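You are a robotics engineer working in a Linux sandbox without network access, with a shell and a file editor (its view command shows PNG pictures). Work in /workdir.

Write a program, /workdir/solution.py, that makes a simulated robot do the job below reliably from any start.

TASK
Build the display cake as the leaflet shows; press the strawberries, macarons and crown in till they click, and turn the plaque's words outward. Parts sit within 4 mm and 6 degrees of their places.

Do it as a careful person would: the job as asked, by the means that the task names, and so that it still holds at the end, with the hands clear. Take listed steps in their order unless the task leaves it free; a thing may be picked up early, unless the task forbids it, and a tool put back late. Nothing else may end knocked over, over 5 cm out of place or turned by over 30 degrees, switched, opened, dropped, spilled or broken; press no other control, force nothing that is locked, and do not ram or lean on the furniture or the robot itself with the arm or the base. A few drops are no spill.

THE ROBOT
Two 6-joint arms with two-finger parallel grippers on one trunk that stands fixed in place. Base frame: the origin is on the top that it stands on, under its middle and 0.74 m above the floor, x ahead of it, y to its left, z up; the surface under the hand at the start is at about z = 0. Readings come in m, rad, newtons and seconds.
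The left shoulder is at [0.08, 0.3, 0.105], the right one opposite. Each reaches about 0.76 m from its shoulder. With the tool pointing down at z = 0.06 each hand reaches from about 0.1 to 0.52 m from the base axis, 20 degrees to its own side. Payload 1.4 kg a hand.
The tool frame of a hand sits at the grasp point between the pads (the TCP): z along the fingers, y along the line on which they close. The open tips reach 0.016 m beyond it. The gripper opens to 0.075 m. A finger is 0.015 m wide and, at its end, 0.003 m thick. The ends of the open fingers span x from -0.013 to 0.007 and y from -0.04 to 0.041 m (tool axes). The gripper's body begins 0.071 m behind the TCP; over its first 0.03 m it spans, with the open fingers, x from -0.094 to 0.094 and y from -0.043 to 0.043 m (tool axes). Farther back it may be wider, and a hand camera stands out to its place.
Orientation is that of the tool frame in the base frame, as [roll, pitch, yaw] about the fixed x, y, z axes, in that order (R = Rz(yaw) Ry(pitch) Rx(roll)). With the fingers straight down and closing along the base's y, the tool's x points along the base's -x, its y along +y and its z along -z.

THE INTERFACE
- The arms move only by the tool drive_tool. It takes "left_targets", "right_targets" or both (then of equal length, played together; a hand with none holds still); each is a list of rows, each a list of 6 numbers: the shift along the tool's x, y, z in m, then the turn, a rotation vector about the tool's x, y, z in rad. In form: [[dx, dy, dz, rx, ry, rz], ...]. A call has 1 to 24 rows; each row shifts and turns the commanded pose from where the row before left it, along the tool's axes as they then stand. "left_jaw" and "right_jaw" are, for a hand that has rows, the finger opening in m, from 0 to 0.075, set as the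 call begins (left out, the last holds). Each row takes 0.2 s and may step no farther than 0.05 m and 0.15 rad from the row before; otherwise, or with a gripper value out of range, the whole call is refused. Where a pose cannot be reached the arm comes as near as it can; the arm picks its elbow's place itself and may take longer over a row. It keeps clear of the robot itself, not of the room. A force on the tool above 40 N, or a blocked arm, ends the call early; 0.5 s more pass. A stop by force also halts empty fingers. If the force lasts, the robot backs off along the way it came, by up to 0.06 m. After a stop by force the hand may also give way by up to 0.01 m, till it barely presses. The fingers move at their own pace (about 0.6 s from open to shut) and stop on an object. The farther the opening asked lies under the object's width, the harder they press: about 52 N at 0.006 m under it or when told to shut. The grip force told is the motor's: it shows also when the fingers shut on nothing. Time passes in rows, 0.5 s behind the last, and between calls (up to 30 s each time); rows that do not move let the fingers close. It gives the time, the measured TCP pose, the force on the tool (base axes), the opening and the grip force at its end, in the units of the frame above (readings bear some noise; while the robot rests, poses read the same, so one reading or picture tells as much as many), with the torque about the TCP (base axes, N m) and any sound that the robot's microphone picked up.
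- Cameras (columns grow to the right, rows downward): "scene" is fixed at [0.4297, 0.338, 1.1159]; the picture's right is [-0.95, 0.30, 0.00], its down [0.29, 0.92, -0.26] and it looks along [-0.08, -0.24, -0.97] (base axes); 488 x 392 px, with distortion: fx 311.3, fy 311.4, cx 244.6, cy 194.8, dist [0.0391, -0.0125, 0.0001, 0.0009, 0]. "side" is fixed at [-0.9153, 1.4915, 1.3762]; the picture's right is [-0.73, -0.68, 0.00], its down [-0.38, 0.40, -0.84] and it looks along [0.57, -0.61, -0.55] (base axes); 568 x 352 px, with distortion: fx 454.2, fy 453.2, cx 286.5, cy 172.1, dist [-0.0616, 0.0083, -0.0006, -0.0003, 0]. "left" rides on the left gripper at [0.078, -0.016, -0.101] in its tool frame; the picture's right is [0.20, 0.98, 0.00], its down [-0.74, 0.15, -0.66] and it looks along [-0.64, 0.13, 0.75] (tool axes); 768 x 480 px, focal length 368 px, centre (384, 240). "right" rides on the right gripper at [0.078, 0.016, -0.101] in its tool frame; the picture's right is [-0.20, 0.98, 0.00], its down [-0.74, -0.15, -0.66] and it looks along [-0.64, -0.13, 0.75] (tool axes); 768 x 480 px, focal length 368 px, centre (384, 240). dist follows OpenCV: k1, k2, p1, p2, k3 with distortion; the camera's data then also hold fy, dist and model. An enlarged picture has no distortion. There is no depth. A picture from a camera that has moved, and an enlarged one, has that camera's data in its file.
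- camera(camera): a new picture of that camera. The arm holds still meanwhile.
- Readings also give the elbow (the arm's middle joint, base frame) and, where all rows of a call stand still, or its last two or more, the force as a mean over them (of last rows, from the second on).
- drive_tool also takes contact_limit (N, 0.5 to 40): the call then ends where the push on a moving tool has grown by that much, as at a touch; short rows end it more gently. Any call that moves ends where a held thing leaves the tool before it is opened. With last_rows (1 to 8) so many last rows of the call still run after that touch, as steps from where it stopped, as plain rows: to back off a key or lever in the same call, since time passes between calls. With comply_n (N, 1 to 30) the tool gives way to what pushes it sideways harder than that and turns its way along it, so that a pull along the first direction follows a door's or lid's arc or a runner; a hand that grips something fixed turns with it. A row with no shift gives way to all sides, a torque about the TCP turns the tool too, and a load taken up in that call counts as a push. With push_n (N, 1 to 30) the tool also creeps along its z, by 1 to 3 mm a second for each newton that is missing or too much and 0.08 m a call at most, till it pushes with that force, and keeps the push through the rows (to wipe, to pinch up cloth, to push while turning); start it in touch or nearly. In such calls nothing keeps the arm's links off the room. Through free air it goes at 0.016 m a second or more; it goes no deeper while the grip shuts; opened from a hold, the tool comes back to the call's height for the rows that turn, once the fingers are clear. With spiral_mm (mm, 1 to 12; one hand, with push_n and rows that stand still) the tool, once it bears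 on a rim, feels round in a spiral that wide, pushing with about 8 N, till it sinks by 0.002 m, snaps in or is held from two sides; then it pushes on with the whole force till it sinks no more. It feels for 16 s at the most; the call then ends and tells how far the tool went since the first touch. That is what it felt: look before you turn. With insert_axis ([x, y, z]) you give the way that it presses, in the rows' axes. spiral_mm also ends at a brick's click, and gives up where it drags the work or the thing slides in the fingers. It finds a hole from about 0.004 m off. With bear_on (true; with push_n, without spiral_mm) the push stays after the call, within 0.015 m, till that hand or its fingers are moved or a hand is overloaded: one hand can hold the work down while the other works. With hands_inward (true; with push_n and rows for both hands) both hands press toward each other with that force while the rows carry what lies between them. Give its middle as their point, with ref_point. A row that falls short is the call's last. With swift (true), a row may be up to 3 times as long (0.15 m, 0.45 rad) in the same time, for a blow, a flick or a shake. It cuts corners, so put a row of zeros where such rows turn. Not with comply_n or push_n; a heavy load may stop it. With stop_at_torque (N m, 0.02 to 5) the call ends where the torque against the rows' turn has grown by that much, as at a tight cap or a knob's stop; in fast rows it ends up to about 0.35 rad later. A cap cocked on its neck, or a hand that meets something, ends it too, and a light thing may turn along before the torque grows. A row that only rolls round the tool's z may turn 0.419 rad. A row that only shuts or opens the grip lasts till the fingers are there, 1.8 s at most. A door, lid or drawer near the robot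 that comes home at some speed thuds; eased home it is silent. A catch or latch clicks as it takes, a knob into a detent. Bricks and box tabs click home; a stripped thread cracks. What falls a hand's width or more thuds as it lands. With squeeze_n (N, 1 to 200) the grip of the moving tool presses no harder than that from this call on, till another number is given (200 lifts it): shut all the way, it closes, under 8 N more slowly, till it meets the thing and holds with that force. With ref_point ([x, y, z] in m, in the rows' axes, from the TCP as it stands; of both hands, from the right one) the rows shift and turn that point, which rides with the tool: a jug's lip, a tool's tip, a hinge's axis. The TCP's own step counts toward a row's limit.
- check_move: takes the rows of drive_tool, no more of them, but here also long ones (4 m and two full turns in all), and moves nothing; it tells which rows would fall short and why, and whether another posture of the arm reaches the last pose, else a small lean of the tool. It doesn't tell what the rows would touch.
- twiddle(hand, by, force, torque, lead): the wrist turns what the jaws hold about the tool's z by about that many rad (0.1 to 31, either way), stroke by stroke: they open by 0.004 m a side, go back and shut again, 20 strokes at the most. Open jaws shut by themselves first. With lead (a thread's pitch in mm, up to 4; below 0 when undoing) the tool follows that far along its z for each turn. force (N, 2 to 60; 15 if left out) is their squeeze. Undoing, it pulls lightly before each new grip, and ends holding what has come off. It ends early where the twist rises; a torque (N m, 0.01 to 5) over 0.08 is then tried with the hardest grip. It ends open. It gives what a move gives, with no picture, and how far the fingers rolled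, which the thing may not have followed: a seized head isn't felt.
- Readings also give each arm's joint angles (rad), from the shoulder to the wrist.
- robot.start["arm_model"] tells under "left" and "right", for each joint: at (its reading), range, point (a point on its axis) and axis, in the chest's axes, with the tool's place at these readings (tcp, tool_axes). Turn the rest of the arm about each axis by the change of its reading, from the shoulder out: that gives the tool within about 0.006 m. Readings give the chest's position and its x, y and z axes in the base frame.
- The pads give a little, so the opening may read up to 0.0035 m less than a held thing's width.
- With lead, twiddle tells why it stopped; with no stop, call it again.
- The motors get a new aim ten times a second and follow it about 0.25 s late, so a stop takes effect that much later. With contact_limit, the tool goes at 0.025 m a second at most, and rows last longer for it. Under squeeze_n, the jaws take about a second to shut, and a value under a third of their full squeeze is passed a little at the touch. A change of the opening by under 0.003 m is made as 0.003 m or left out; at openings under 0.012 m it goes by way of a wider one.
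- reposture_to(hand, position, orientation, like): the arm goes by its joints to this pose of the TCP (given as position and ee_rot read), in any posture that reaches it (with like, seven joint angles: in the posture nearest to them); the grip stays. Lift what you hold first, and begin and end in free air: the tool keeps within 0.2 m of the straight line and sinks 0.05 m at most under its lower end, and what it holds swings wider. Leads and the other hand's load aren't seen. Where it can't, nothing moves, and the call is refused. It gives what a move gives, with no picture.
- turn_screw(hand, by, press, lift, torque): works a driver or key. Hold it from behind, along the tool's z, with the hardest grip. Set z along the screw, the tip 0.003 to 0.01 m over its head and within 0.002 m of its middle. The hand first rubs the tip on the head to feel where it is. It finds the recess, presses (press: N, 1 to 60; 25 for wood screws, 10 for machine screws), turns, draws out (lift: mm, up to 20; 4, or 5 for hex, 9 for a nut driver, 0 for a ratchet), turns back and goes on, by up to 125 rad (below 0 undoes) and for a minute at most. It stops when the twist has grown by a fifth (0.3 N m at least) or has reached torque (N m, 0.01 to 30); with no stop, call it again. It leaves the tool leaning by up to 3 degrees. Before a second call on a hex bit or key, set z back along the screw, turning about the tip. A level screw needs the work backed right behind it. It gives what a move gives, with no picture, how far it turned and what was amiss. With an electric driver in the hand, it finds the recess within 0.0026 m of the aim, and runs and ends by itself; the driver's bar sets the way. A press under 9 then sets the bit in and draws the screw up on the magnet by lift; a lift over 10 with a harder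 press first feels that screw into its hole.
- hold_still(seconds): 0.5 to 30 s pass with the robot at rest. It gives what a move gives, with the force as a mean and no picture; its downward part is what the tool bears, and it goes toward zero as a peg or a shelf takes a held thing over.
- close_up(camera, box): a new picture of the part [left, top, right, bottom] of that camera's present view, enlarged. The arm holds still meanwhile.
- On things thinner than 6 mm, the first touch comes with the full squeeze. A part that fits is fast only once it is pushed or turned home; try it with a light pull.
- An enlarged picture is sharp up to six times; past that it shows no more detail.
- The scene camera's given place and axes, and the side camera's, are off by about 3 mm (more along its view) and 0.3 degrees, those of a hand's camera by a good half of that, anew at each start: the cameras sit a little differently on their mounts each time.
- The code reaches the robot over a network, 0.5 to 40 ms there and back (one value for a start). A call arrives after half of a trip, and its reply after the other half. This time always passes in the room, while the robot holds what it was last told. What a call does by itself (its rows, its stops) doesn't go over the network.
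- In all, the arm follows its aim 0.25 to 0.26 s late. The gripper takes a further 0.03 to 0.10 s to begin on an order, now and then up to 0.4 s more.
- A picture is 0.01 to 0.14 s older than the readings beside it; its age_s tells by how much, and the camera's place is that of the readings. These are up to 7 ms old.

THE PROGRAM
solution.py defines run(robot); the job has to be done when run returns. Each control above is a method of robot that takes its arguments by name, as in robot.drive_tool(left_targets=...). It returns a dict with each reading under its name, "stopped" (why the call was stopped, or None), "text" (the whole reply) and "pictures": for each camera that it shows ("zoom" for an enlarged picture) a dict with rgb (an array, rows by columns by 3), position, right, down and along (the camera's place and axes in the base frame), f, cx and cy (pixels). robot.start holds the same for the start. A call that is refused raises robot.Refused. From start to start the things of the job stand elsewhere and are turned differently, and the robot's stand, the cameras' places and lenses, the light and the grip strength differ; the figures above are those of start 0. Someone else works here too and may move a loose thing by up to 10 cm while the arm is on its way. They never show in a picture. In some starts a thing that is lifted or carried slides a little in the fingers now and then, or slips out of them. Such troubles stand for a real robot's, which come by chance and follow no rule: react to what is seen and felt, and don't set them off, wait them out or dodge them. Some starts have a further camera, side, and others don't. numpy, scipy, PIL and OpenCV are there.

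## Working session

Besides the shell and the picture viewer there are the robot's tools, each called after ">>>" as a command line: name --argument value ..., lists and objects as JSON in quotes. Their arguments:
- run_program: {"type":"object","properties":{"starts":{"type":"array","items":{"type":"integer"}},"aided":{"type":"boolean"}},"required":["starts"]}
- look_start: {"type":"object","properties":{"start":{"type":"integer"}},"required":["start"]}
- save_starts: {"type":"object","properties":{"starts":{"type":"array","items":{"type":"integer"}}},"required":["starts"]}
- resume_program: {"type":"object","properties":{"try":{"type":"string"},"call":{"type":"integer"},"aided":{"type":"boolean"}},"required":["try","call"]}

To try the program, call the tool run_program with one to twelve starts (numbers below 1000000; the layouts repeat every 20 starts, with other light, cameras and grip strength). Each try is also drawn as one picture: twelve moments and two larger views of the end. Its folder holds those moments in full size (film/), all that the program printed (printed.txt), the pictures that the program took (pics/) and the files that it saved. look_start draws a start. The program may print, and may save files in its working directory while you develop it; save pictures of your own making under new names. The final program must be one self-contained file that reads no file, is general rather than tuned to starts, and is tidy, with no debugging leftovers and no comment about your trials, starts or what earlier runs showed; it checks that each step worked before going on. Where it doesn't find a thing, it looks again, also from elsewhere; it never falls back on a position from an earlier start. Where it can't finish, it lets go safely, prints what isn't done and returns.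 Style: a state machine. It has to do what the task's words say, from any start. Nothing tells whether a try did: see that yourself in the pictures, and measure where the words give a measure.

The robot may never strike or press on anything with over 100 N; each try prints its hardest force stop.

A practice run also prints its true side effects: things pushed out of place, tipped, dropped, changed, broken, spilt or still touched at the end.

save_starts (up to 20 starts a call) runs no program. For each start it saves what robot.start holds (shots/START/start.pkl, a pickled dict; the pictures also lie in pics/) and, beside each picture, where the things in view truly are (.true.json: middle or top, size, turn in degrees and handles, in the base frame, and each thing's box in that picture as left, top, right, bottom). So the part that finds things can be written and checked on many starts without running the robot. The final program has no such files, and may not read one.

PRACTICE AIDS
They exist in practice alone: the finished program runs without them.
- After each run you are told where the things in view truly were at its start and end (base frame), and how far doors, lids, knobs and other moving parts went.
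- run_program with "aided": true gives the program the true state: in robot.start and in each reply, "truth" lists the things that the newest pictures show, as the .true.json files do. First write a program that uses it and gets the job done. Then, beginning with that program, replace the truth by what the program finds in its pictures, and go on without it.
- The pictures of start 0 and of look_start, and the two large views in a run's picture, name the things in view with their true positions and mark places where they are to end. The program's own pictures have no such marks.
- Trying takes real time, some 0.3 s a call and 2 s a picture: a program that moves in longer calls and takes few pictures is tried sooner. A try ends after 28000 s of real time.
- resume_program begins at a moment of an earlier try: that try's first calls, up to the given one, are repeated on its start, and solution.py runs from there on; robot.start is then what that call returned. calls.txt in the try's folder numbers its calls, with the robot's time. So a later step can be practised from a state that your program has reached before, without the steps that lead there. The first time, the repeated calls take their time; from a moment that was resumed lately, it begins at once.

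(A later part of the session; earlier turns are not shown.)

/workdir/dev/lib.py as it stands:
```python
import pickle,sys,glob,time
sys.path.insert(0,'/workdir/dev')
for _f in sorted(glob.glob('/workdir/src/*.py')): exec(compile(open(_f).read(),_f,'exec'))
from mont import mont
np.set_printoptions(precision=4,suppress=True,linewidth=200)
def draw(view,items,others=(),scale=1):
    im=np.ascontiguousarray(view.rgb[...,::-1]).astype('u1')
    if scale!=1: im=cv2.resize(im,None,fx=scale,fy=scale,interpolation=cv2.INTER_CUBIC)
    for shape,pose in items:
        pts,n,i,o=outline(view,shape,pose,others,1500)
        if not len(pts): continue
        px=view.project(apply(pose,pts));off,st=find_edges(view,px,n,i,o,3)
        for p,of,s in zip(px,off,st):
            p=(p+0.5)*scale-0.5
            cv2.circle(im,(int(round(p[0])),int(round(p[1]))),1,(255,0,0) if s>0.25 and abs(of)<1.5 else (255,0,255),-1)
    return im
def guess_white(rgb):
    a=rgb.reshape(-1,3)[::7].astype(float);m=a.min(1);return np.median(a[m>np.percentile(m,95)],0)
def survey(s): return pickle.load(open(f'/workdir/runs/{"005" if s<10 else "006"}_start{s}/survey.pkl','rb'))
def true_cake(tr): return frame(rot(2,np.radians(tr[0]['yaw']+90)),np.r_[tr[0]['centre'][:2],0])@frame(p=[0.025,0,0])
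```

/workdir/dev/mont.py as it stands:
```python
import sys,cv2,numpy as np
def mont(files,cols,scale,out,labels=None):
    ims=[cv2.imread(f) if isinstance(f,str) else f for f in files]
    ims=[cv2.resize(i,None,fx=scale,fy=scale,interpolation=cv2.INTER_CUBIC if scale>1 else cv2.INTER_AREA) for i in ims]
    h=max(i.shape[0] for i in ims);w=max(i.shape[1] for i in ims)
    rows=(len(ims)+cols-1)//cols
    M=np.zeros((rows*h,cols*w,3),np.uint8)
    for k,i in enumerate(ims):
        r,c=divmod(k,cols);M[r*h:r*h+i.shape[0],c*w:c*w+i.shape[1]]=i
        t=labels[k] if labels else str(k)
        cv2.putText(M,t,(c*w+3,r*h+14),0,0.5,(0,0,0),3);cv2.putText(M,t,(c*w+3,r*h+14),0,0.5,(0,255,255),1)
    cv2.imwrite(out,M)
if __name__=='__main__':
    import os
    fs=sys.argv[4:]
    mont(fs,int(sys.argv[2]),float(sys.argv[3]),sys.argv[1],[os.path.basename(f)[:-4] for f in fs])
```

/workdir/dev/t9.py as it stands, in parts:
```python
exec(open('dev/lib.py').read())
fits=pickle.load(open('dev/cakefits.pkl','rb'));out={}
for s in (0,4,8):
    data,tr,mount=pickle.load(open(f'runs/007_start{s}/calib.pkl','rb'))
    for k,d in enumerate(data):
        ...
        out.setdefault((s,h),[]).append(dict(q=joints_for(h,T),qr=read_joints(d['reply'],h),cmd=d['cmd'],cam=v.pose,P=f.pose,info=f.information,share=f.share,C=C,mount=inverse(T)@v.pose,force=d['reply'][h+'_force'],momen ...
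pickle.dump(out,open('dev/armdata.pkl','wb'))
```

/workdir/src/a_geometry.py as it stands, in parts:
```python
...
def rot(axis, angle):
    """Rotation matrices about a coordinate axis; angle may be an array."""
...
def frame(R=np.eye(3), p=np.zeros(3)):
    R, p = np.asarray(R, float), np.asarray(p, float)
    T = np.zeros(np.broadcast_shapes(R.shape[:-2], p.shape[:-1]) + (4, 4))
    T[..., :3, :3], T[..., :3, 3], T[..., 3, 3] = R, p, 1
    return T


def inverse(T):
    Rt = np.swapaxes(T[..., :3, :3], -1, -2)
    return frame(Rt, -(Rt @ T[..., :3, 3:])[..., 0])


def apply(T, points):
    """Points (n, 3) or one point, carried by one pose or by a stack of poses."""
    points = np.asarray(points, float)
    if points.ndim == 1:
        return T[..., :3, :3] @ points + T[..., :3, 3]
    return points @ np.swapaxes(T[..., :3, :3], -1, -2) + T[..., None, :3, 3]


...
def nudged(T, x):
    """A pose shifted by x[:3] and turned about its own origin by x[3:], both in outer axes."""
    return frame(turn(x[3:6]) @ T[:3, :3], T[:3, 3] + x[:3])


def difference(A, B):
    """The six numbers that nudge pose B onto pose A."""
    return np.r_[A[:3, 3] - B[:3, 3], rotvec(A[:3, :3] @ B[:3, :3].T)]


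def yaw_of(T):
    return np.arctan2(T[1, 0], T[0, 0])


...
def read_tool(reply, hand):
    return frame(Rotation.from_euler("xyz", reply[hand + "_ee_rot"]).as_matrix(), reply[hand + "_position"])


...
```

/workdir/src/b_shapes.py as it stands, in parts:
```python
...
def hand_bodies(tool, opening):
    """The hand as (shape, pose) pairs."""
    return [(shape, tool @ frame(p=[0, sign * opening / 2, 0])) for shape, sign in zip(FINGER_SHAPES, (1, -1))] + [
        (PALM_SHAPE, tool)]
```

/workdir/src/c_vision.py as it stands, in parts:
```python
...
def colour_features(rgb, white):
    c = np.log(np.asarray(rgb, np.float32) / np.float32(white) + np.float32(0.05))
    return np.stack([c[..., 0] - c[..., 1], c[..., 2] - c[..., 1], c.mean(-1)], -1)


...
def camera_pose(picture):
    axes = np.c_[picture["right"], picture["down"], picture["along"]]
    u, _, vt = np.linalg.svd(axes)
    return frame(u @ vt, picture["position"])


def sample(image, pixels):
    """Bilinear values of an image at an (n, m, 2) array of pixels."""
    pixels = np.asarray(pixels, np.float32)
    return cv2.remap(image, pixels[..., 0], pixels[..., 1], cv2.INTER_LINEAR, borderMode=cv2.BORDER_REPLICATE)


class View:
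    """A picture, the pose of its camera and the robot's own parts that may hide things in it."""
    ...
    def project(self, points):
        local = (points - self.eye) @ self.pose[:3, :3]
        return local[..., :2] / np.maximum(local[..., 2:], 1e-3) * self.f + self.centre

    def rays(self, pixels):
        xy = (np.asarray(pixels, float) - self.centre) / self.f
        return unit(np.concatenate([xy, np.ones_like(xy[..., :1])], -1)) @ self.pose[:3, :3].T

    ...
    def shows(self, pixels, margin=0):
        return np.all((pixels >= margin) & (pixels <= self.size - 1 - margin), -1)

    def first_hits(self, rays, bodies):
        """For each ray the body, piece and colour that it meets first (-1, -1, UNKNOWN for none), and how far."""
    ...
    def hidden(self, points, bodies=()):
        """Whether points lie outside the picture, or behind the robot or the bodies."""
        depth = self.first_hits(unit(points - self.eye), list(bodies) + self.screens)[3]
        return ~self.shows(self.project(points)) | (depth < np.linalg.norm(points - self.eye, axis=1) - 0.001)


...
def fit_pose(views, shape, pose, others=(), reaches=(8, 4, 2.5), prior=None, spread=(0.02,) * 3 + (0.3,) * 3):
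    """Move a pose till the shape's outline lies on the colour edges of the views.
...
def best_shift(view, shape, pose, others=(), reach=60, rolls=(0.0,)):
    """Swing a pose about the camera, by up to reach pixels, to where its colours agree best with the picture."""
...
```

View /workdir/view/a.png

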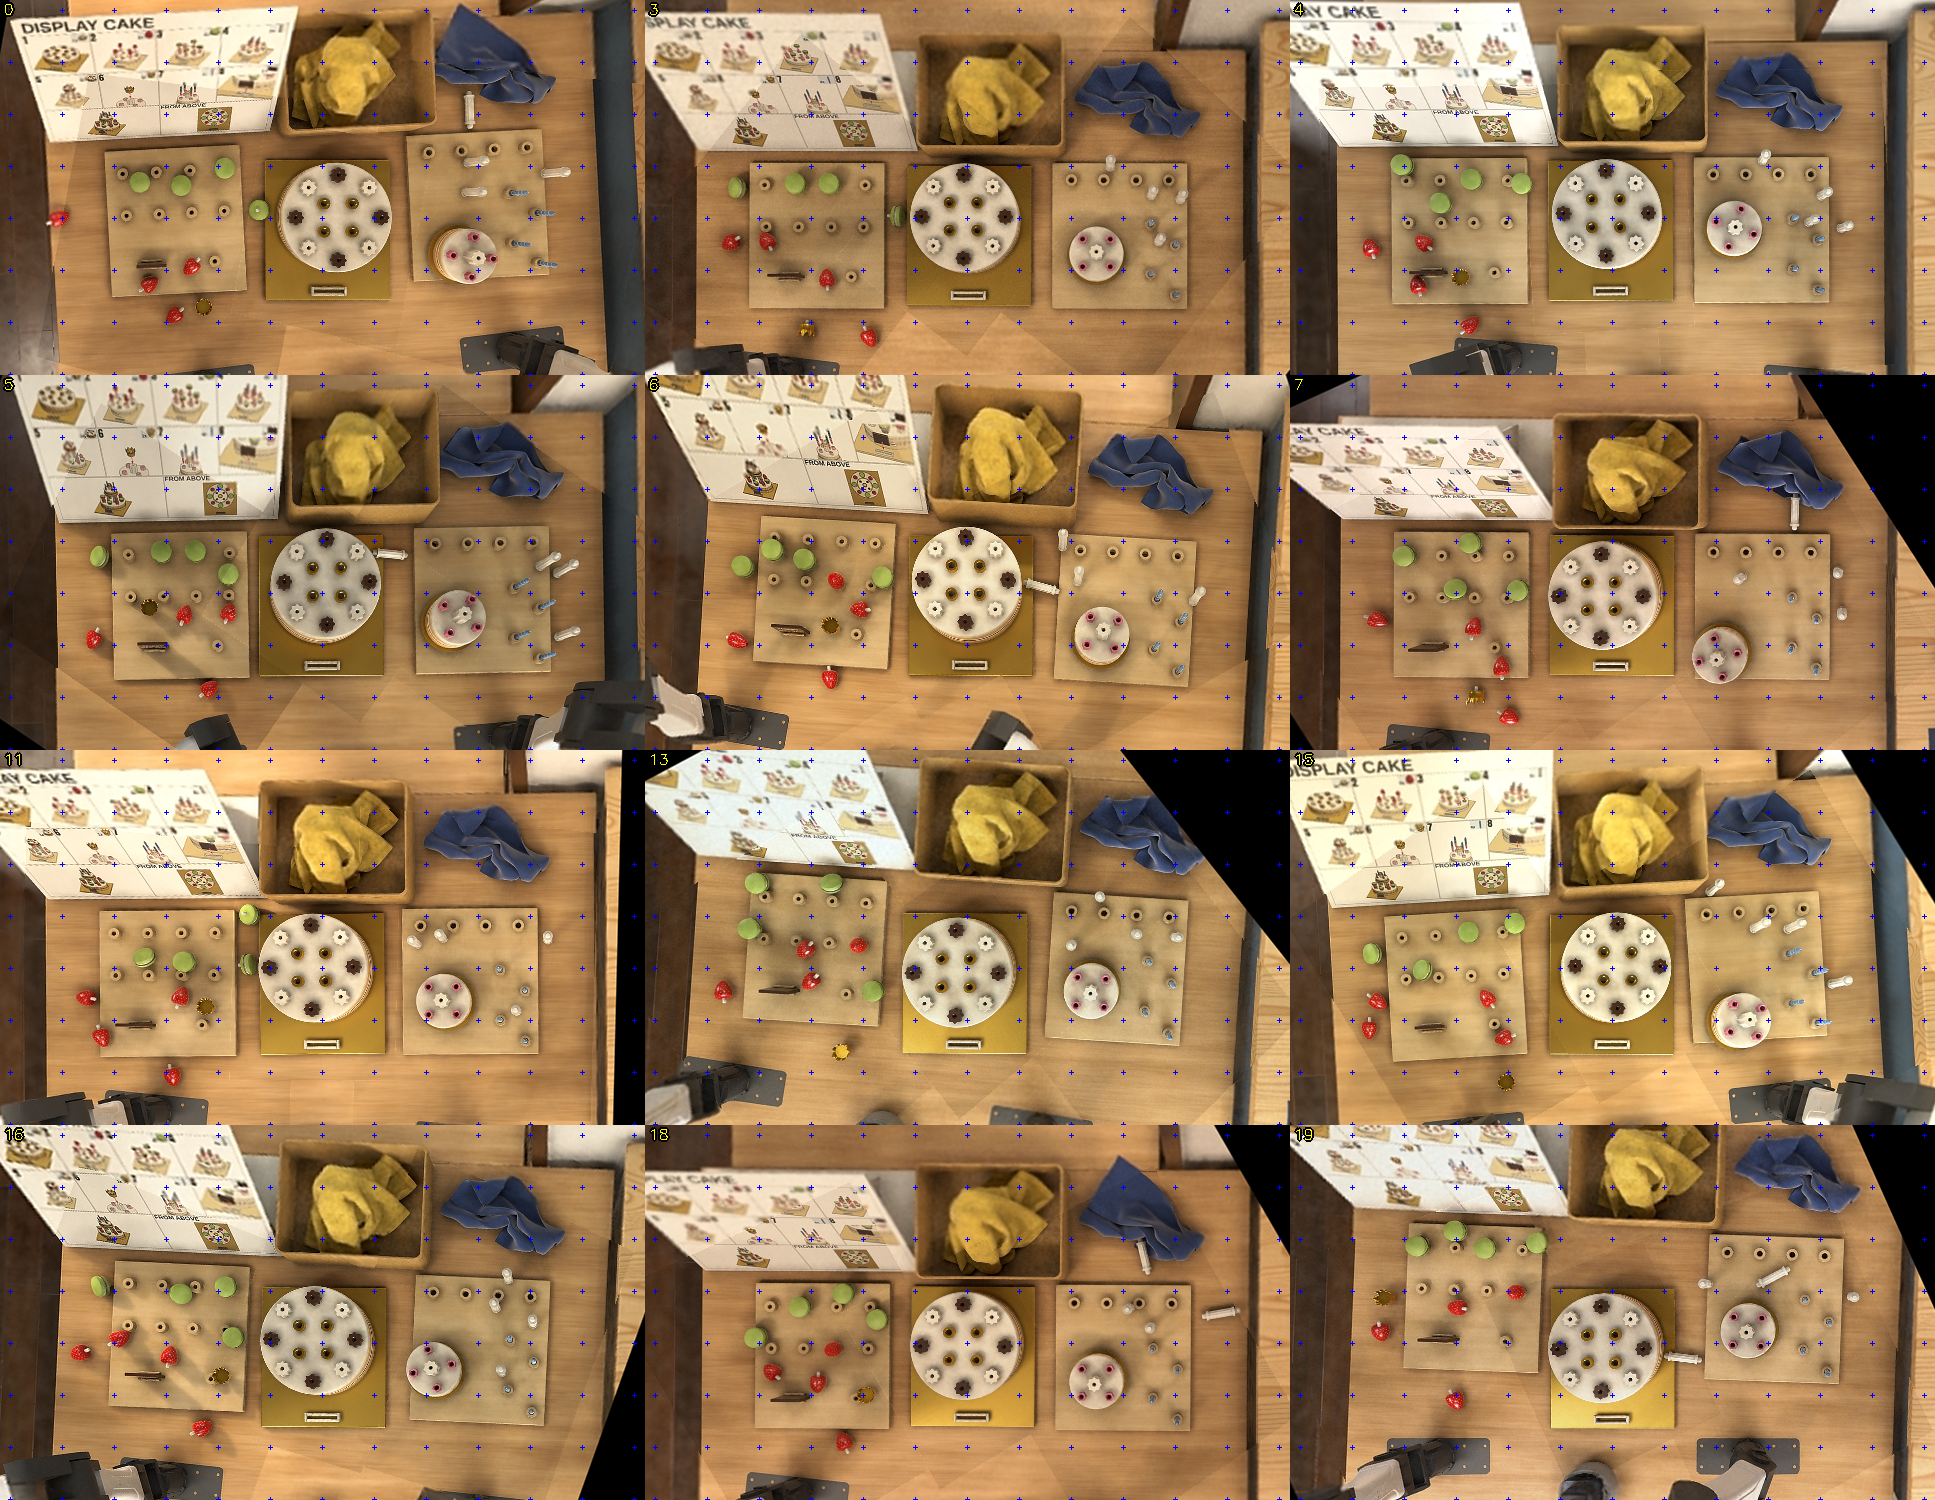

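```bash
cd /workdir; cat > dev/t13.py <<'EOF'
exec(open('dev/lib.py').read())
def orthov(v,C,x0,x1,y0,y1,s,z=0.01):
    Y,X=np.meshgrid(np.arange(y1,y0,-1/s),np.arange(x1,x0,-1/s))
    px=v.project(apply(C,np.stack([X,Y,0*X+z],-1).reshape(-1,3))).reshape(X.shape+(2,))
    return sample(v.rgb,px),v.shows(px)
if __name__=='__main__':
    SV={}
    for s in range(20):
        pics,tr=survey(s);p=pics['C'];C=true_cake(tr)
        v=View(p,camera_pose(p),guess_white(p['rgb']))
        f=fit_pose([v],CAKE,best_shift(v,CAKE,C,reach=30),reaches=(8,4,2.5,2.5),spread=(0.05,)*3+(0.005,0.005,0.1))
        if f.share<0.4: print('bad',s);continue
        d=difference(C,f.pose);d[5]=0
        fix=nudged(f.pose,d)@inverse(f.pose)
        pl=[t for t in tr if 'plaque' in t['name']][0];ca=np.array([t['centre'] for t in tr if 'candle' in t['name']])
        ca=ca[np.argsort(ca[:,0])]
        yaw=np.arctan2(*(np.array(pl['centre'])-ca[0])[1::-1])
        P=frame(rot(2,np.radians(pl['yaw']+90)),np.r_[pl['centre'][:2],0])
        print(s,round(np.degrees(yaw)-pl['yaw']-90,1),pl['yaw'],(apply(inverse(P),ca)[:,:2]*1000).round().ravel(),(apply(inverse(P),C[:3,3])[:2]*1000).round(),round(np.degrees(yaw_of(inverse(P)@C))))
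        SV[s]=(fix,v.white,fix@f.pose,np.vstack([pl['centre'],ca]))
    pickle.dump(SV,open('dev/scenefix.pkl','wb'))
EOF
python3 dev/t13.py
```

```text
0 87.1 -94.0 [ -37. -735.   98. -689.] [  71. -343.] -3
1 86.8 -86.0 [ -41. -735.   -1. -688.   54. -736.   94. -689.] [  98. -338.] 0
2 87.7 -90.0 [ -30. -735.   10. -688.   65. -734.  105. -687.] [  75. -339.] 8
3 87.1 -83.0 [ -37. -738.    3. -690.   58. -738.   98. -691.] [ 104. -343.] 0
4 95.0 -85.0 [  64. -735.  103. -688.] [ 107. -339.] 0
5 87.4 -94.0 [ -33. -735.    7. -688.   62. -734.  102. -688.] [ 102. -321.] -1
6 87.1 -83.0 [ -38. -735.    2. -688.   57. -735.   98. -689.] [  95. -332.] 3
7 86.7 -84.0 [ -42. -735.   -1. -688.   54. -735.   94. -689.] [ 102. -340.] 0
8 87.2 -96.0 [ -36. -735.    4. -688.   59. -735.   99. -688.] [ 104. -341.] 0
9 87.5 -93.0 [ -32. -736.    8. -689.   63. -735.  103. -688.] [  91. -354.] 0
10 87.6 -91.0 [ -30. -735.    9. -688.   65. -734.  104. -687.] [ 107. -340.] 0
11 87.5 -84.0 [ -32. -736.    7. -689.   63. -735.  103. -688.] [ 103. -345.] 0
12 87.6 -95.0 [ -31. -736.    9. -688.   64. -734.  104. -688.] [ 107. -339.] 0
13 86.8 -84.0 [ -41. -735.    0. -688.   54. -735.] [  56. -339.] 3
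bad 14
15 87.5 -93.0 [ -33. -735.    8. -688.   63. -735.  102. -688.] [  89. -350.] -3
16 87.8 -87.0 [ -29. -736.   11. -688.   67. -734.  106. -687.] [  80. -328.] 3
17 90.8 -95.0 [  10. -688.   66. -734.  105. -687.] [  74. -340.] 3
18 87.3 -84.0 [ -35. -735.    5. -688.   59. -735.  100. -688.] [ 105. -340.] 0
19 87.2 -92.0 [ -36. -736.    4. -688.   59. -735.   99. -689.] [  -3. -321.] 2
```

```bash
cd /workdir; cat > dev/t14.py <<'EOF'
__name__='x'
exec(open('dev/t13.py').read())
SV=pickle.load(open('dev/scenefix.pkl','rb'));ST={};views={}
for s,(fix,white,C,pts) in SV.items():
    pics,tr=survey(s);pl=[t for t in tr if 'plaque' in t['name']][0]
    M=np.array([[-105,340],[-140,-395.5],[-100,-348.5],[-45,-395.5],[-5,-348.5]])/1000
    P=frame(rot(2,np.radians(pl['yaw']+90)),np.r_[pts[0,:2],0])@frame(p=[0.105,-0.34,0])
    m=np.array([M[np.argmin(np.linalg.norm(M-p,axis=1))] for p in apply(inverse(P),pts)[:,:2]])
    r=least_squares(lambda x:(m@rot(2,x[2])[:2,:2].T+x[:2]-pts[:,:2]).ravel(),[P[0,3],P[1,3],yaw_of(P)])
    ST[s]=frame(rot(2,r.x[2]),[r.x[0],r.x[1],0])
    views[s]={k:View(p,fix@camera_pose(p),white) for k,p in pics.items()}
pickle.dump(ST,open('dev/stations.pkl','wb'))
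def avg(x0,x1,y0,y1,sc,z,keys=('scene','B','L','R','C')):
    L=[]
    for s in ST:
        im=None
        for k in keys:
            o,m=orthov(views[s][k],ST[s],x0,x1,y0,y1,sc,z)
            if im is None: im=o
            im[m]=o[m]
        L.append(im/views[s]['C'].white*225)
    im=np.clip(np.median(L,0),0,255)[...,::-1].astype('u1').copy()
    for x in np.arange(np.ceil(x0*20)/20,x1,0.05):
        cv2.putText(im,str(round(x*1000)),(0,int((x1-x)*sc)+4),0,0.4,(255,0,0))
        for y in np.arange(np.ceil(y0*20)/20,y1,0.05):
            cv2.drawMarker(im,(int(round((y1-y)*sc)),int(round((x1-x)*sc))),(255,0,0),0,5)
            cv2.putText(im,str(round(y*1000)),(int((y1-y)*sc)-12,10),0,0.4,(255,0,0))
    return im
if len(sys.argv)==1: cv2.imwrite('view/a.png',avg(-0.26,0.42,-0.62,0.62,1500,0.01))
EOF
python3 dev/t14.py
```

```text
(no output)
```

View /workdir/view/a.png

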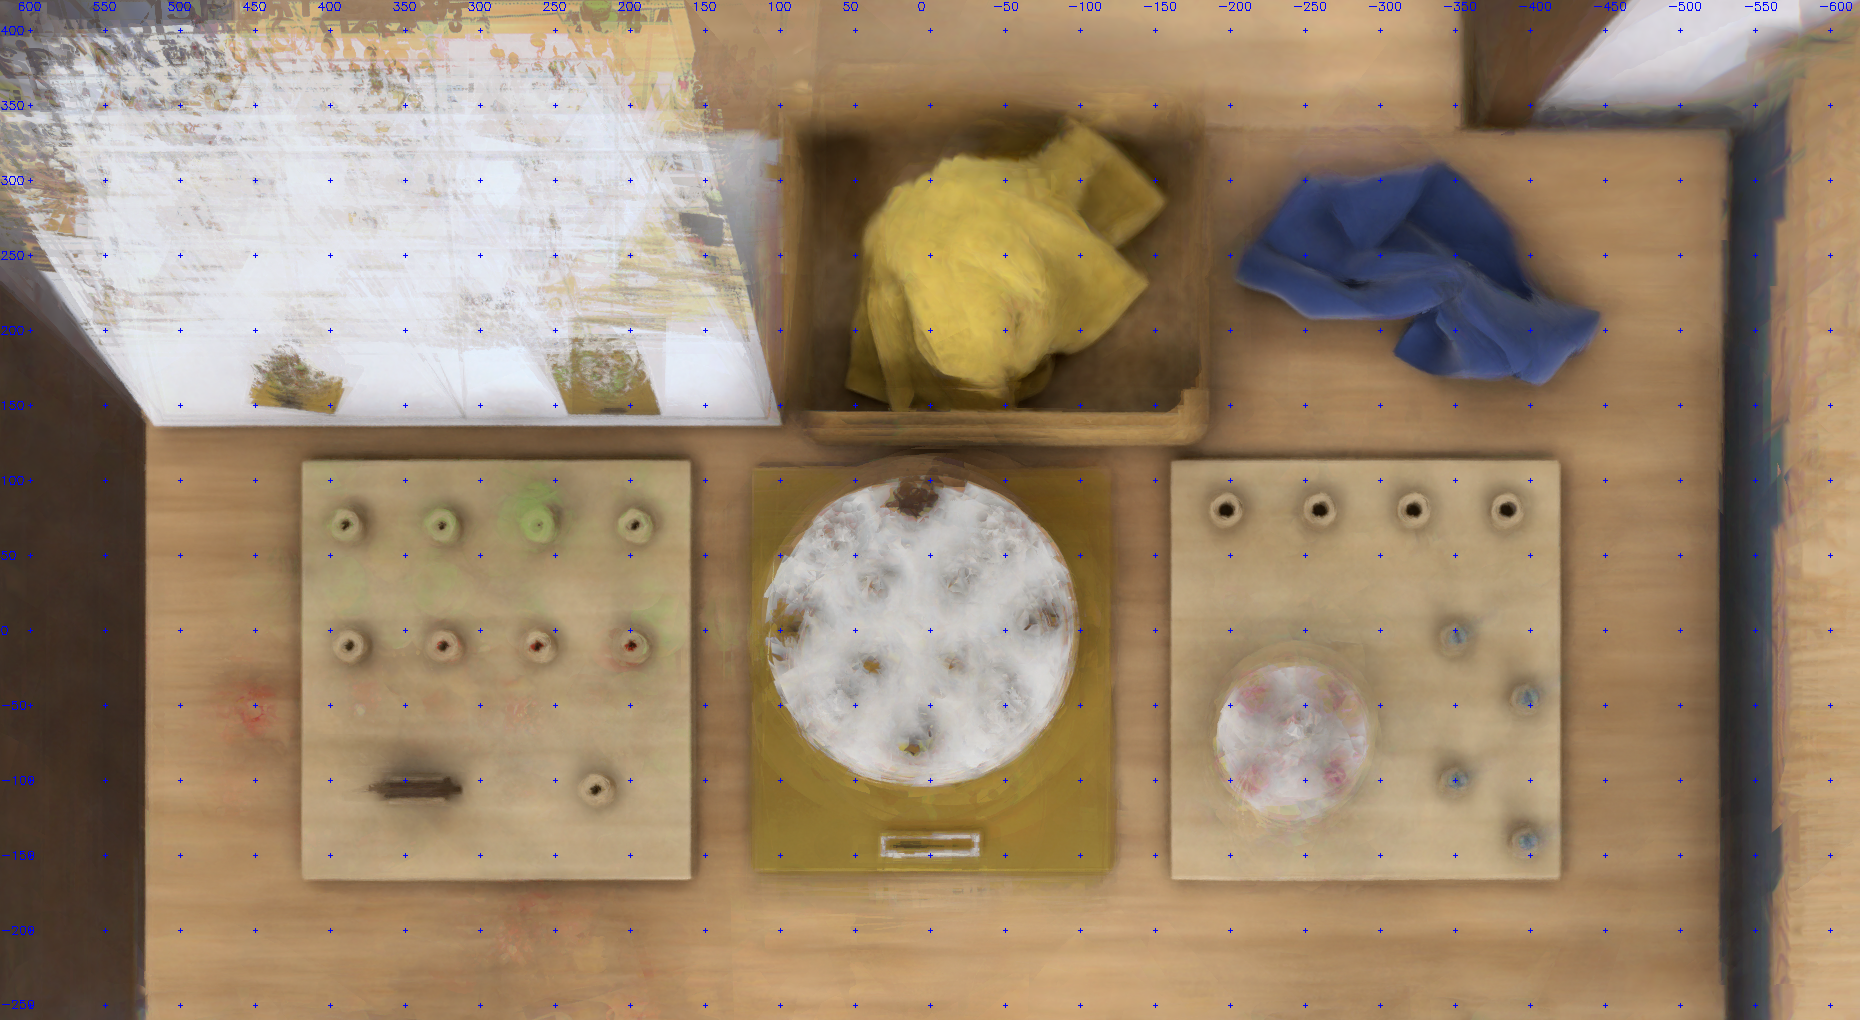

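```bash
cd /workdir; cat > dev/t15.py <<'EOF'
sys_argv=1
import sys;sys.argv.append('x')
exec(open('dev/t14.py').read())
x0,x1,y0,y1,sc=0.08,0.44,-0.70,0.60,500
zs=np.arange(-0.02,0.40,0.005);cost=[]
for z in zs:
    L=[]
    for s in ST:
        im=None
        for k in ('scene','B','C'):
            o,m=orthov(views[s][k],ST[s],x0,x1,y0,y1,sc,z)
            if im is None: im=o
            im[m]=o[m]
        g=np.log(cv2.GaussianBlur(im,(0,0),1.0)+8)
        L.append(g-cv2.GaussianBlur(g,(0,0),5))
    L=np.array(L);m=L.mean(0)
    cost.append(cv2.GaussianBlur((m**2).sum(-1),(0,0),4)/cv2.GaussianBlur((L**2).mean(0).sum(-1)+2e-4,(0,0),4))
cost=np.array(cost);H=zs[cost.argmax(0)];conf=cost.max(0)
im=cv2.applyColorMap(np.clip(H/0.3*255,0,255).astype('u1'),cv2.COLORMAP_JET);im[conf<0.3]=0
im=cv2.resize(im,None,fx=3,fy=3,interpolation=0)
for x in np.arange(0.1,x1,0.025):
    cv2.putText(im,str(round(x*1000)),(0,int((x1-x)*sc*3)+4),0,0.4,(255,255,255))
    for y in np.arange(-0.675,y1,0.025):
        i,j=int((x1-x)*sc),int((y1-y)*sc)
        cv2.putText(im,str(round(y*1000)),(j*3-12,10),0,0.33,(255,255,255))
        if conf[i,j]>0.3: cv2.putText(im,str(round(H[i,j]*1000)),(j*3-12,i*3+4),0,0.38,(255,255,255))
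cv2.imwrite('view/a.png',im)
EOF
python3 dev/t15.py
```

```text
(no output)
```

View /workdir/view/a.png

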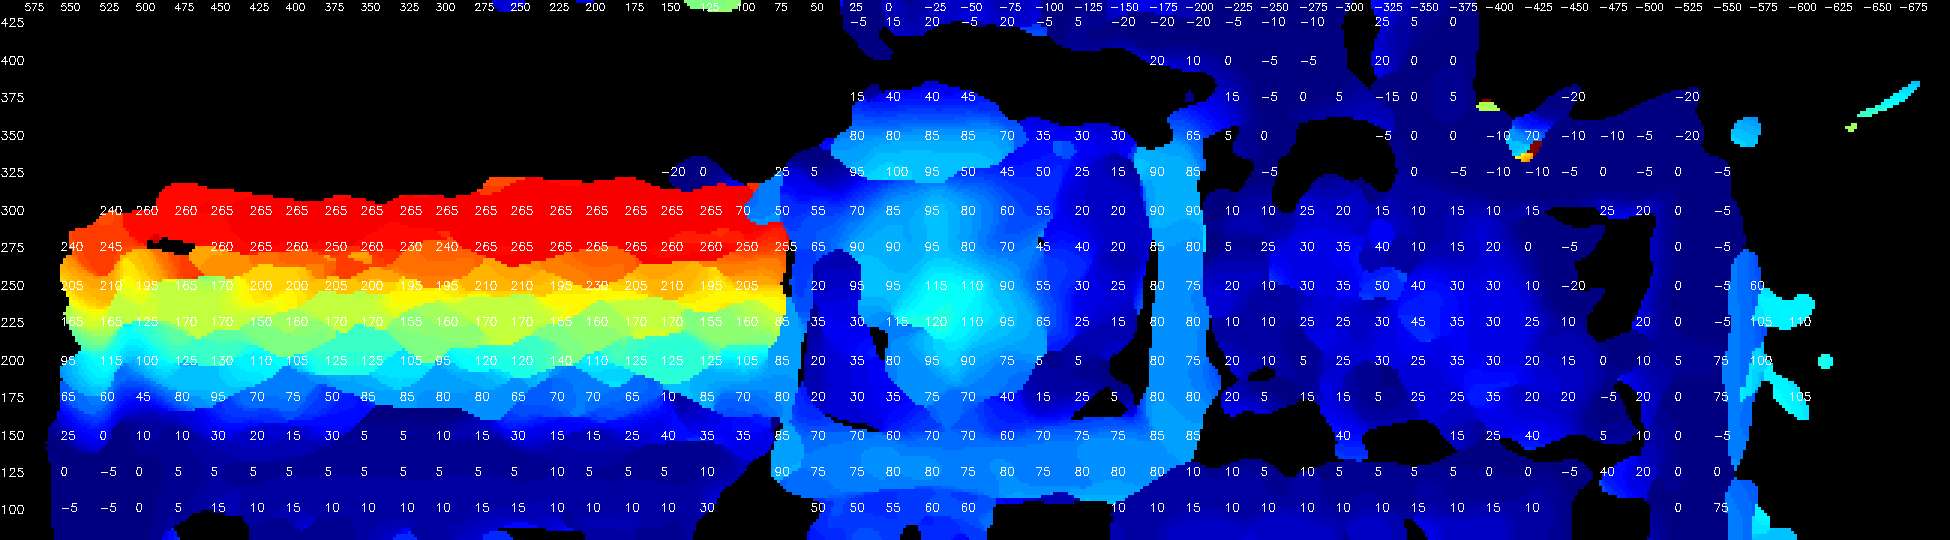

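```bash
cd /workdir; cat > dev/t16.py <<'EOF'
import sys;sys.argv.append('x')
exec(open('dev/t14.py').read())
a=avg(0.08,0.40,-0.25,0.15,1300,0.085,('scene','B','C'));b=avg(-0.4,0.45,-0.95,-0.4,700,0.11,('scene','R'))
side=[cv2.imread(f) for f in sorted(glob.glob('shots/*/pics/000_side.png'))[:2]]
mont([a,b]+side,4,1,'view/a.png')
EOF
python3 dev/t16.py
```

```text
(no output)
```

View /workdir/view/a.png

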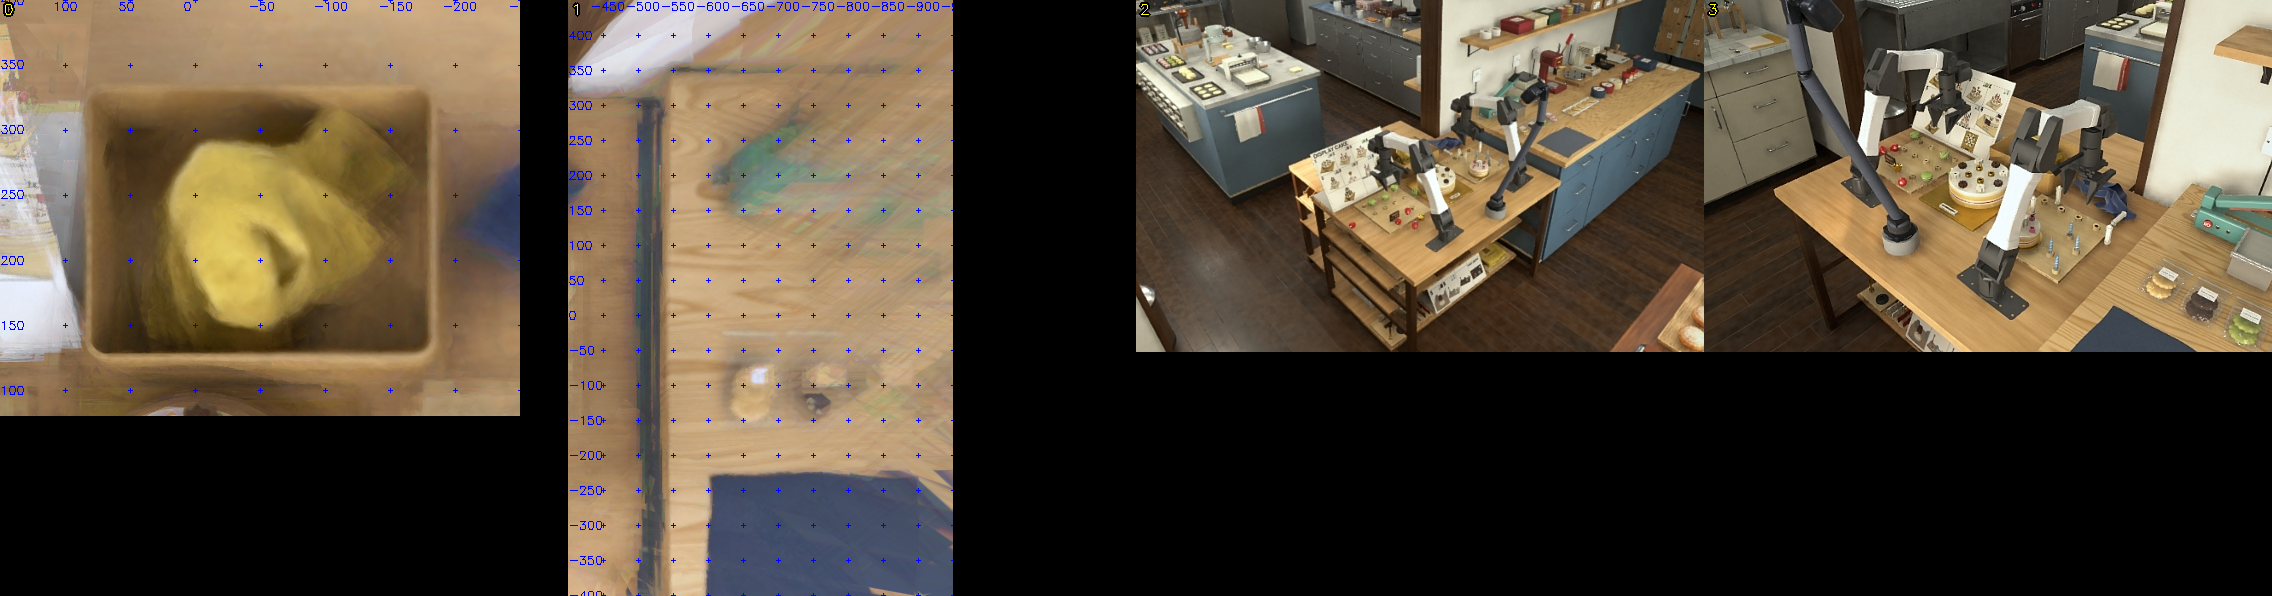

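```bash
cd /workdir; cat > dev/t17.py <<'EOF'
exec(open('dev/lib.py').read())
ims=[]
for s in range(20):
    st=pickle.load(open(f'shots/{s}/start.pkl','rb'))
    if 'side' not in st['pictures']: continue
    p=st['pictures']['side'];v=View(p,camera_pose(p),np.ones(3))
    im=cv2.resize(p['rgb'][...,::-1],None,fx=1.5,fy=1.5)
    print(s,p['position'],end=';')
    for x in (-0.2,-0.1,0,0.1):
        for z in np.arange(0,0.81,0.1):
            u=(v.project(np.array([x,0,z]))+.5)*1.5
            cv2.circle(im,(int(u[0]),int(u[1])),2,(0,255,0) if x==0 else (0,0,255) if x<0 else (255,255,0),-1)
    u=v.project(np.array([0,0,0.35]))*1.5;a=int(np.clip(u[0]-220,0,im.shape[1]-440))
    ims.append(im[:500,a:a+440])
mont(ims[:4],4,1,'view/a.png')
EOF
python3 dev/t17.py
```

```text
0 [-0.9153  1.4915  1.3762];1 [-0.4931 -0.8585  0.8672];2 [-0.3797 -0.8497  0.8732];3 [-0.4757  1.0319  0.5038];4 [-0.2631 -1.0236  1.3849];5 [-0.2398 -0.5099  0.8237];6 [-0.5678  0.5755  0.9401];7 [-0.5231  0.9066  0.6504];8 [-0.2129 -0.6111  0.8594];9 [-0.8722 -1.0348  1.0944];10 [ 0.1356 -0.8051  1.1981];11 [-0.3887 -0.8018  1.0314];12 [-0.084   0.8943  1.0923];13 [-0.1486  0.6518  1.1969];14 [-0.1203  0.1149  1.4751];15 [-0.4492  0.7724  1.5882];16 [-0.4712  0.8963  0.8651];17 [-0.1069  0.7259  1.2145];18 [-0.323   0.6424  1.1607];19 [-0.2019 -0.5134  0.9281];
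```

View /workdir/view/a.png

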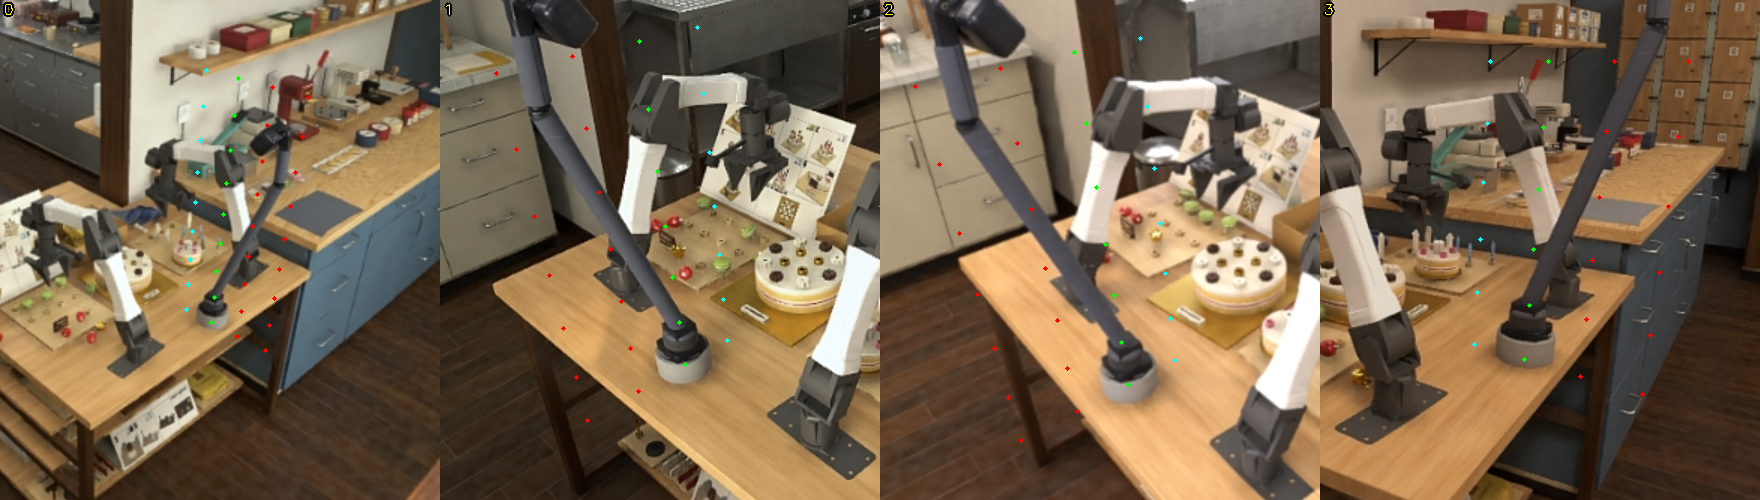

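```bash
cd /workdir
cat > dev/t18.py <<'EOF'
import sys;sys.argv.append('x')
exec(open('dev/t14.py').read())
rng=np.random.default_rng(0);S={}
def add(name,v,px,tag):
    px=px[v.shows(px,1)]
    if len(px): S.setdefault(name,[]).append(np.c_[colour_features(sample(cv2.GaussianBlur(v.rgb,(0,0),0.7),px[None])[0],v.white),np.full(len(px),tag)])
def from_cake(v,P,tag):
    px=rng.uniform([0,0],v.size,(30000,2))
    ok=None
    for d in ([0,0],[2.5,0],[-2.5,0],[0,2.5],[0,-2.5]):
        b,pc,c,_=v.first_hits(v.rays(px+d),[(CAKE,P)]+v.screens)
        key=b*1000+np.where(b==0,pc,0)
        if ok is None: k0,c0,ok=key,c,b>=0
        ok&=key==k0
    top=ok&(k0==2)
    v.white=np.median(sample(v.rgb,px[top][None])[0],0)
    for name,m in (('icing',k0==2),('goldboard',k0==0),('sponge',k0==1),('cream',(k0<1000)&(k0>2)&(c0==WHITE)),('choc',(k0<1000)&(c0==BROWN)),('socket',(k0<1000)&(k0>0)&(c0==GOLD)),('hand',k0>=1000)):
        add(name,v,px[ok&m][:100],tag)
    return v.white
for s in ST:
    if s in(1,2,9,10):continue
    pics,tr=survey(s);w=from_cake(views[s]['C'],SV[s][2],0)
    for k in 'LR':
        v=views[s][k];v.white=w
        for t in tr:
            n=t['name'].split()[-1];c=np.array(t['centre'])
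            r={'strawberry':0.008,'macaron':0.011,'pillar':0.004,'candle':0.002}.get(n)
            if r and v.shows(v.project(c),10): add(n,v,v.project(c+rng.normal(0,r/2,(40,3)).clip(-r,r)),0)
            if n=='plaque': add(n,v,v.project(c+rng.uniform(-1,1,(40,3))*[0.001,0.02,0.015]),0)
        for sg in (1,-1):
            add('board',v,v.project(apply(ST[s],rng.uniform([-0.16,0.165,0.01],[0.11,0.415,0.01],(150,3))*[1,sg,1])),0)
            add('table',v,v.project(apply(ST[s],rng.uniform([-0.22,0.43,0],[0.11,0.51,0],(75,3))*[1,sg,1])),0)
            add('table',v,v.project(apply(ST[s],rng.uniform([-0.23,0.0,0],[-0.175,0.4,0],(75,3))*[1,sg,1])),0)
A=pickle.load(open('dev/armdata.pkl','rb'));fits=pickle.load(open('dev/cakefits.pkl','rb'))
for s in (0,4,8):
    data,tr,mount=pickle.load(open(f'runs/007_start{s}/calib.pkl','rb'));W=[]
    for k,d in list(enumerate(data))[::3]:
        h=d['hand'];P=A[s,h][k%30]['P']
        v=View(d['pic'],camera_pose(d['pic']),np.ones(3),hand_bodies(read_tool(d['reply'],h),0.075))
        W.append(from_cake(v,P,1));F=P@inverse(true_cake(tr))
        for t in tr:
            n=t['name'].split()[-1];c=apply(F,np.array(t['centre']))
            r={'strawberry':0.006,'macaron':0.008}.get(n)
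            if r and not v.hidden(c[None],[(CAKE,P)])[0]: add(n,v,v.project(c+rng.normal(0,r/2,(40,3)).clip(-r,r)),1)
        for sg in (1,-1):
            for n,p in (('board',rng.uniform([-0.15,0.175,0.01],[0.1,0.405,0.01],(60,3))),('table',rng.uniform([-0.23,0.0,0],[-0.18,0.4,0],(60,3)))):
                p=apply(F@ST[s],p*[1,sg,1]);add(n,v,v.project(p[~v.hidden(p,[(CAKE,P)])]),1)
    print(s,np.array(W).round().astype(int).tolist())
S={k:np.vstack(x) for k,x in S.items()};pickle.dump(S,open('dev/pixels.pkl','wb'))
import matplotlib;matplotlib.use('Agg');import matplotlib.pyplot as plt
fig,ax=plt.subplots(2,2,figsize=(19,12))
for i,(k,x) in enumerate(S.items()):
    for tag in (0,1):
        y=x[x[:,3]==tag];y=y[rng.permutation(len(y))[:900]]
        ax[tag,0].plot(y[:,0],y[:,1],'.',ms=2,label=k,color=plt.cm.tab20(i));ax[tag,1].plot(y[:,0]-y[:,1],y[:,2],'.',ms=2,color=plt.cm.tab20(i))
ax[0,0].legend(markerscale=8)
for a in ax[:,0]:a.set_xlim(-0.6,1.8);a.set_ylim(-1.8,0.6)
plt.tight_layout();plt.savefig('view/a.png',dpi=90)
EOF
python3 dev/t18.py
```

```text
0 [[229, 207, 176], [228, 207, 177], [234, 213, 183], [226, 205, 175], [226, 205, 176], [221, 200, 170], [208, 188, 160], [229, 207, 176], [214, 192, 163], [221, 201, 173], [197, 183, 151], [222, 205, 169], [230, 213, 177], [205, 189, 157], [200, 186, 154], [218, 203, 169], [202, 187, 155], [222, 206, 172], [208, 192, 159], [217, 201, 167]]
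4 [[225, 202, 174], [210, 189, 163], [238, 214, 185], [220, 198, 171], [217, 196, 170], [237, 214, 185], [213, 192, 165], [231, 208, 180], [228, 205, 177], [239, 215, 185], [208, 204, 190], [224, 219, 204], [216, 211, 195], [198, 193, 179], [204, 200, 185], [209, 205, 189], [199, 195, 181], [221, 216, 201], [212, 207, 191], [204, 200, 185]]
8 [[254, 227, 181], [255, 243, 196], [231, 203, 163], [254, 230, 185], [241, 213, 171], [255, 238, 191], [255, 244, 196], [249, 220, 178], [254, 232, 186], [255, 240, 194], [235, 226, 189], [255, 254, 215], [255, 251, 213], [255, 254, 219], [254, 242, 201], [254, 248, 208], [241, 233, 196], [255, 255, 228], [241, 229, 190], [232, 225, 191]]Traceback (most recent call last):
  File "/workdir/dev/t18.py", line 50, in <module>
    import matplotlib;matplotlib.use('Agg');import matplotlib.pyplot as plt
    ^^^^^^^^^^^^^^^^^
ModuleNotFoundError: No module named 'matplotlib'
```

```bash
cd /workdir; cat > dev/t19.py <<'EOF'
exec(open('dev/lib.py').read())
S=pickle.load(open('dev/pixels.pkl','rb'))
for k,x in S.items():
    for tag in (0,1):
        y=x[x[:,3]==tag]
        if len(y)>30: print(f'{k:10s}',tag,len(y),' | '.join(' '.join('%5.2f'%a for a in np.percentile(y[:,j],[3,16,50,84,97])) for j in range(3)))
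EOF
python3 dev/t19.py
```

```text
icing      0 1500 -0.03 -0.01 -0.00  0.01  0.02 | -0.03 -0.01  0.00  0.01  0.03 | -0.23 -0.08  0.05  0.11  0.17
icing      1 5979 -0.05 -0.01 -0.00  0.01  0.05 | -0.04 -0.01  0.00  0.02  0.07 | -0.18 -0.05  0.05  0.11  0.19
goldboard  0 1500  0.11  0.15  0.19  0.23  0.28 | -0.94 -0.82 -0.74 -0.70 -0.63 | -1.21 -0.92 -0.67 -0.45 -0.16
goldboard  1 5908 -0.01  0.14  0.19  0.25  0.33 | -0.95 -0.81 -0.72 -0.62 -0.29 | -1.01 -0.79 -0.62 -0.30  0.06
cream      0 1500 -0.05 -0.02 -0.00  0.08  0.21 | -0.81 -0.16  0.00  0.02  0.04 | -1.50 -0.88  0.11  0.19  0.22
cream      1 5897 -0.07 -0.03 -0.00  0.06  0.20 | -0.62 -0.07 -0.00  0.03  0.08 | -1.28 -0.41  0.04  0.16  0.21
choc       0 1500  0.11  0.22  0.31  0.35  0.37 | -0.26 -0.22 -0.18 -0.11 -0.03 | -2.24 -1.37 -1.26 -1.16 -0.90
choc       1 5483  0.06  0.16  0.25  0.33  0.42 | -0.26 -0.20 -0.12 -0.01  0.06 | -1.93 -1.34 -1.18 -0.90 -0.55
socket     0 1500  0.04  0.13  0.22  0.25  0.28 | -1.17 -1.01 -0.85 -0.31 -0.06 | -2.08 -1.62 -1.10 -0.80 -0.52
socket     1 5680  0.01  0.16  0.24  0.29  0.34 | -1.27 -1.07 -0.90 -0.58 -0.21 | -1.78 -1.30 -0.86 -0.56 -0.08
plaque     0 600  0.15  0.18  0.24  0.31  0.39 | -0.34 -0.28 -0.21 -0.16 -0.13 | -1.37 -1.29 -1.13 -0.90 -0.53
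strawberry 0 1840  0.51  0.80  1.08  1.33  1.50 | -0.25 -0.14 -0.06  0.03  0.08 | -1.19 -1.09 -0.87 -0.57 -0.23
strawberry 1 2260  0.22  0.61  0.88  1.12  1.26 | -0.27 -0.12 -0.02  0.05  0.08 | -1.35 -1.10 -0.82 -0.51 -0.12
macaron    0 1360 -0.17 -0.16 -0.15 -0.14 -0.05 | -0.61 -0.58 -0.54 -0.49 -0.25 | -0.60 -0.44 -0.34 -0.24 -0.13
macaron    1 2535 -0.16 -0.15 -0.10 -0.02  0.04 | -0.66 -0.58 -0.49 -0.21 -0.10 | -1.17 -0.61 -0.38 -0.25 -0.10
board      0 4500 -0.06  0.10  0.12  0.14  0.23 | -0.49 -0.26 -0.22 -0.19  0.01 | -0.89 -0.43 -0.25 -0.12  0.02
board      1 2260 -0.10  0.07  0.12  0.18  0.38 | -0.57 -0.29 -0.23 -0.17  0.02 | -0.98 -0.53 -0.27 -0.12  0.02
table      0 3997  0.13  0.18  0.20  0.22  0.28 | -0.40 -0.32 -0.29 -0.26 -0.21 | -0.76 -0.49 -0.35 -0.22 -0.12
table      1 1861  0.09  0.16  0.19  0.23  0.73 | -0.37 -0.31 -0.27 -0.22 -0.14 | -0.94 -0.44 -0.26 -0.12 -0.05
pillar     0 2400 -0.06 -0.03 -0.01  0.01  0.04 | -0.04 -0.00  0.02  0.05  0.09 | -0.22 -0.07  0.06  0.18  0.29
candle     0 2160 -0.30 -0.26 -0.21 -0.13 -0.05 |  0.11  0.19  0.26  0.30  0.33 | -0.64 -0.48 -0.35 -0.14  0.08
sponge     0 66  0.13  0.14  0.18  0.21  0.25 | -0.58 -0.53 -0.48 -0.44 -0.39 | -0.81 -0.71 -0.38 -0.12 -0.05
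sponge     1 3056  0.09  0.15  0.18  0.22  0.28 | -0.59 -0.55 -0.50 -0.46 -0.42 | -0.69 -0.53 -0.32 -0.15 -0.03
hand       1 5923 -0.09 -0.02  0.02  0.12  0.22 | -0.27 -0.09  0.02  0.07  0.12 | -1.65 -1.29 -0.97 -0.40  0.10
```

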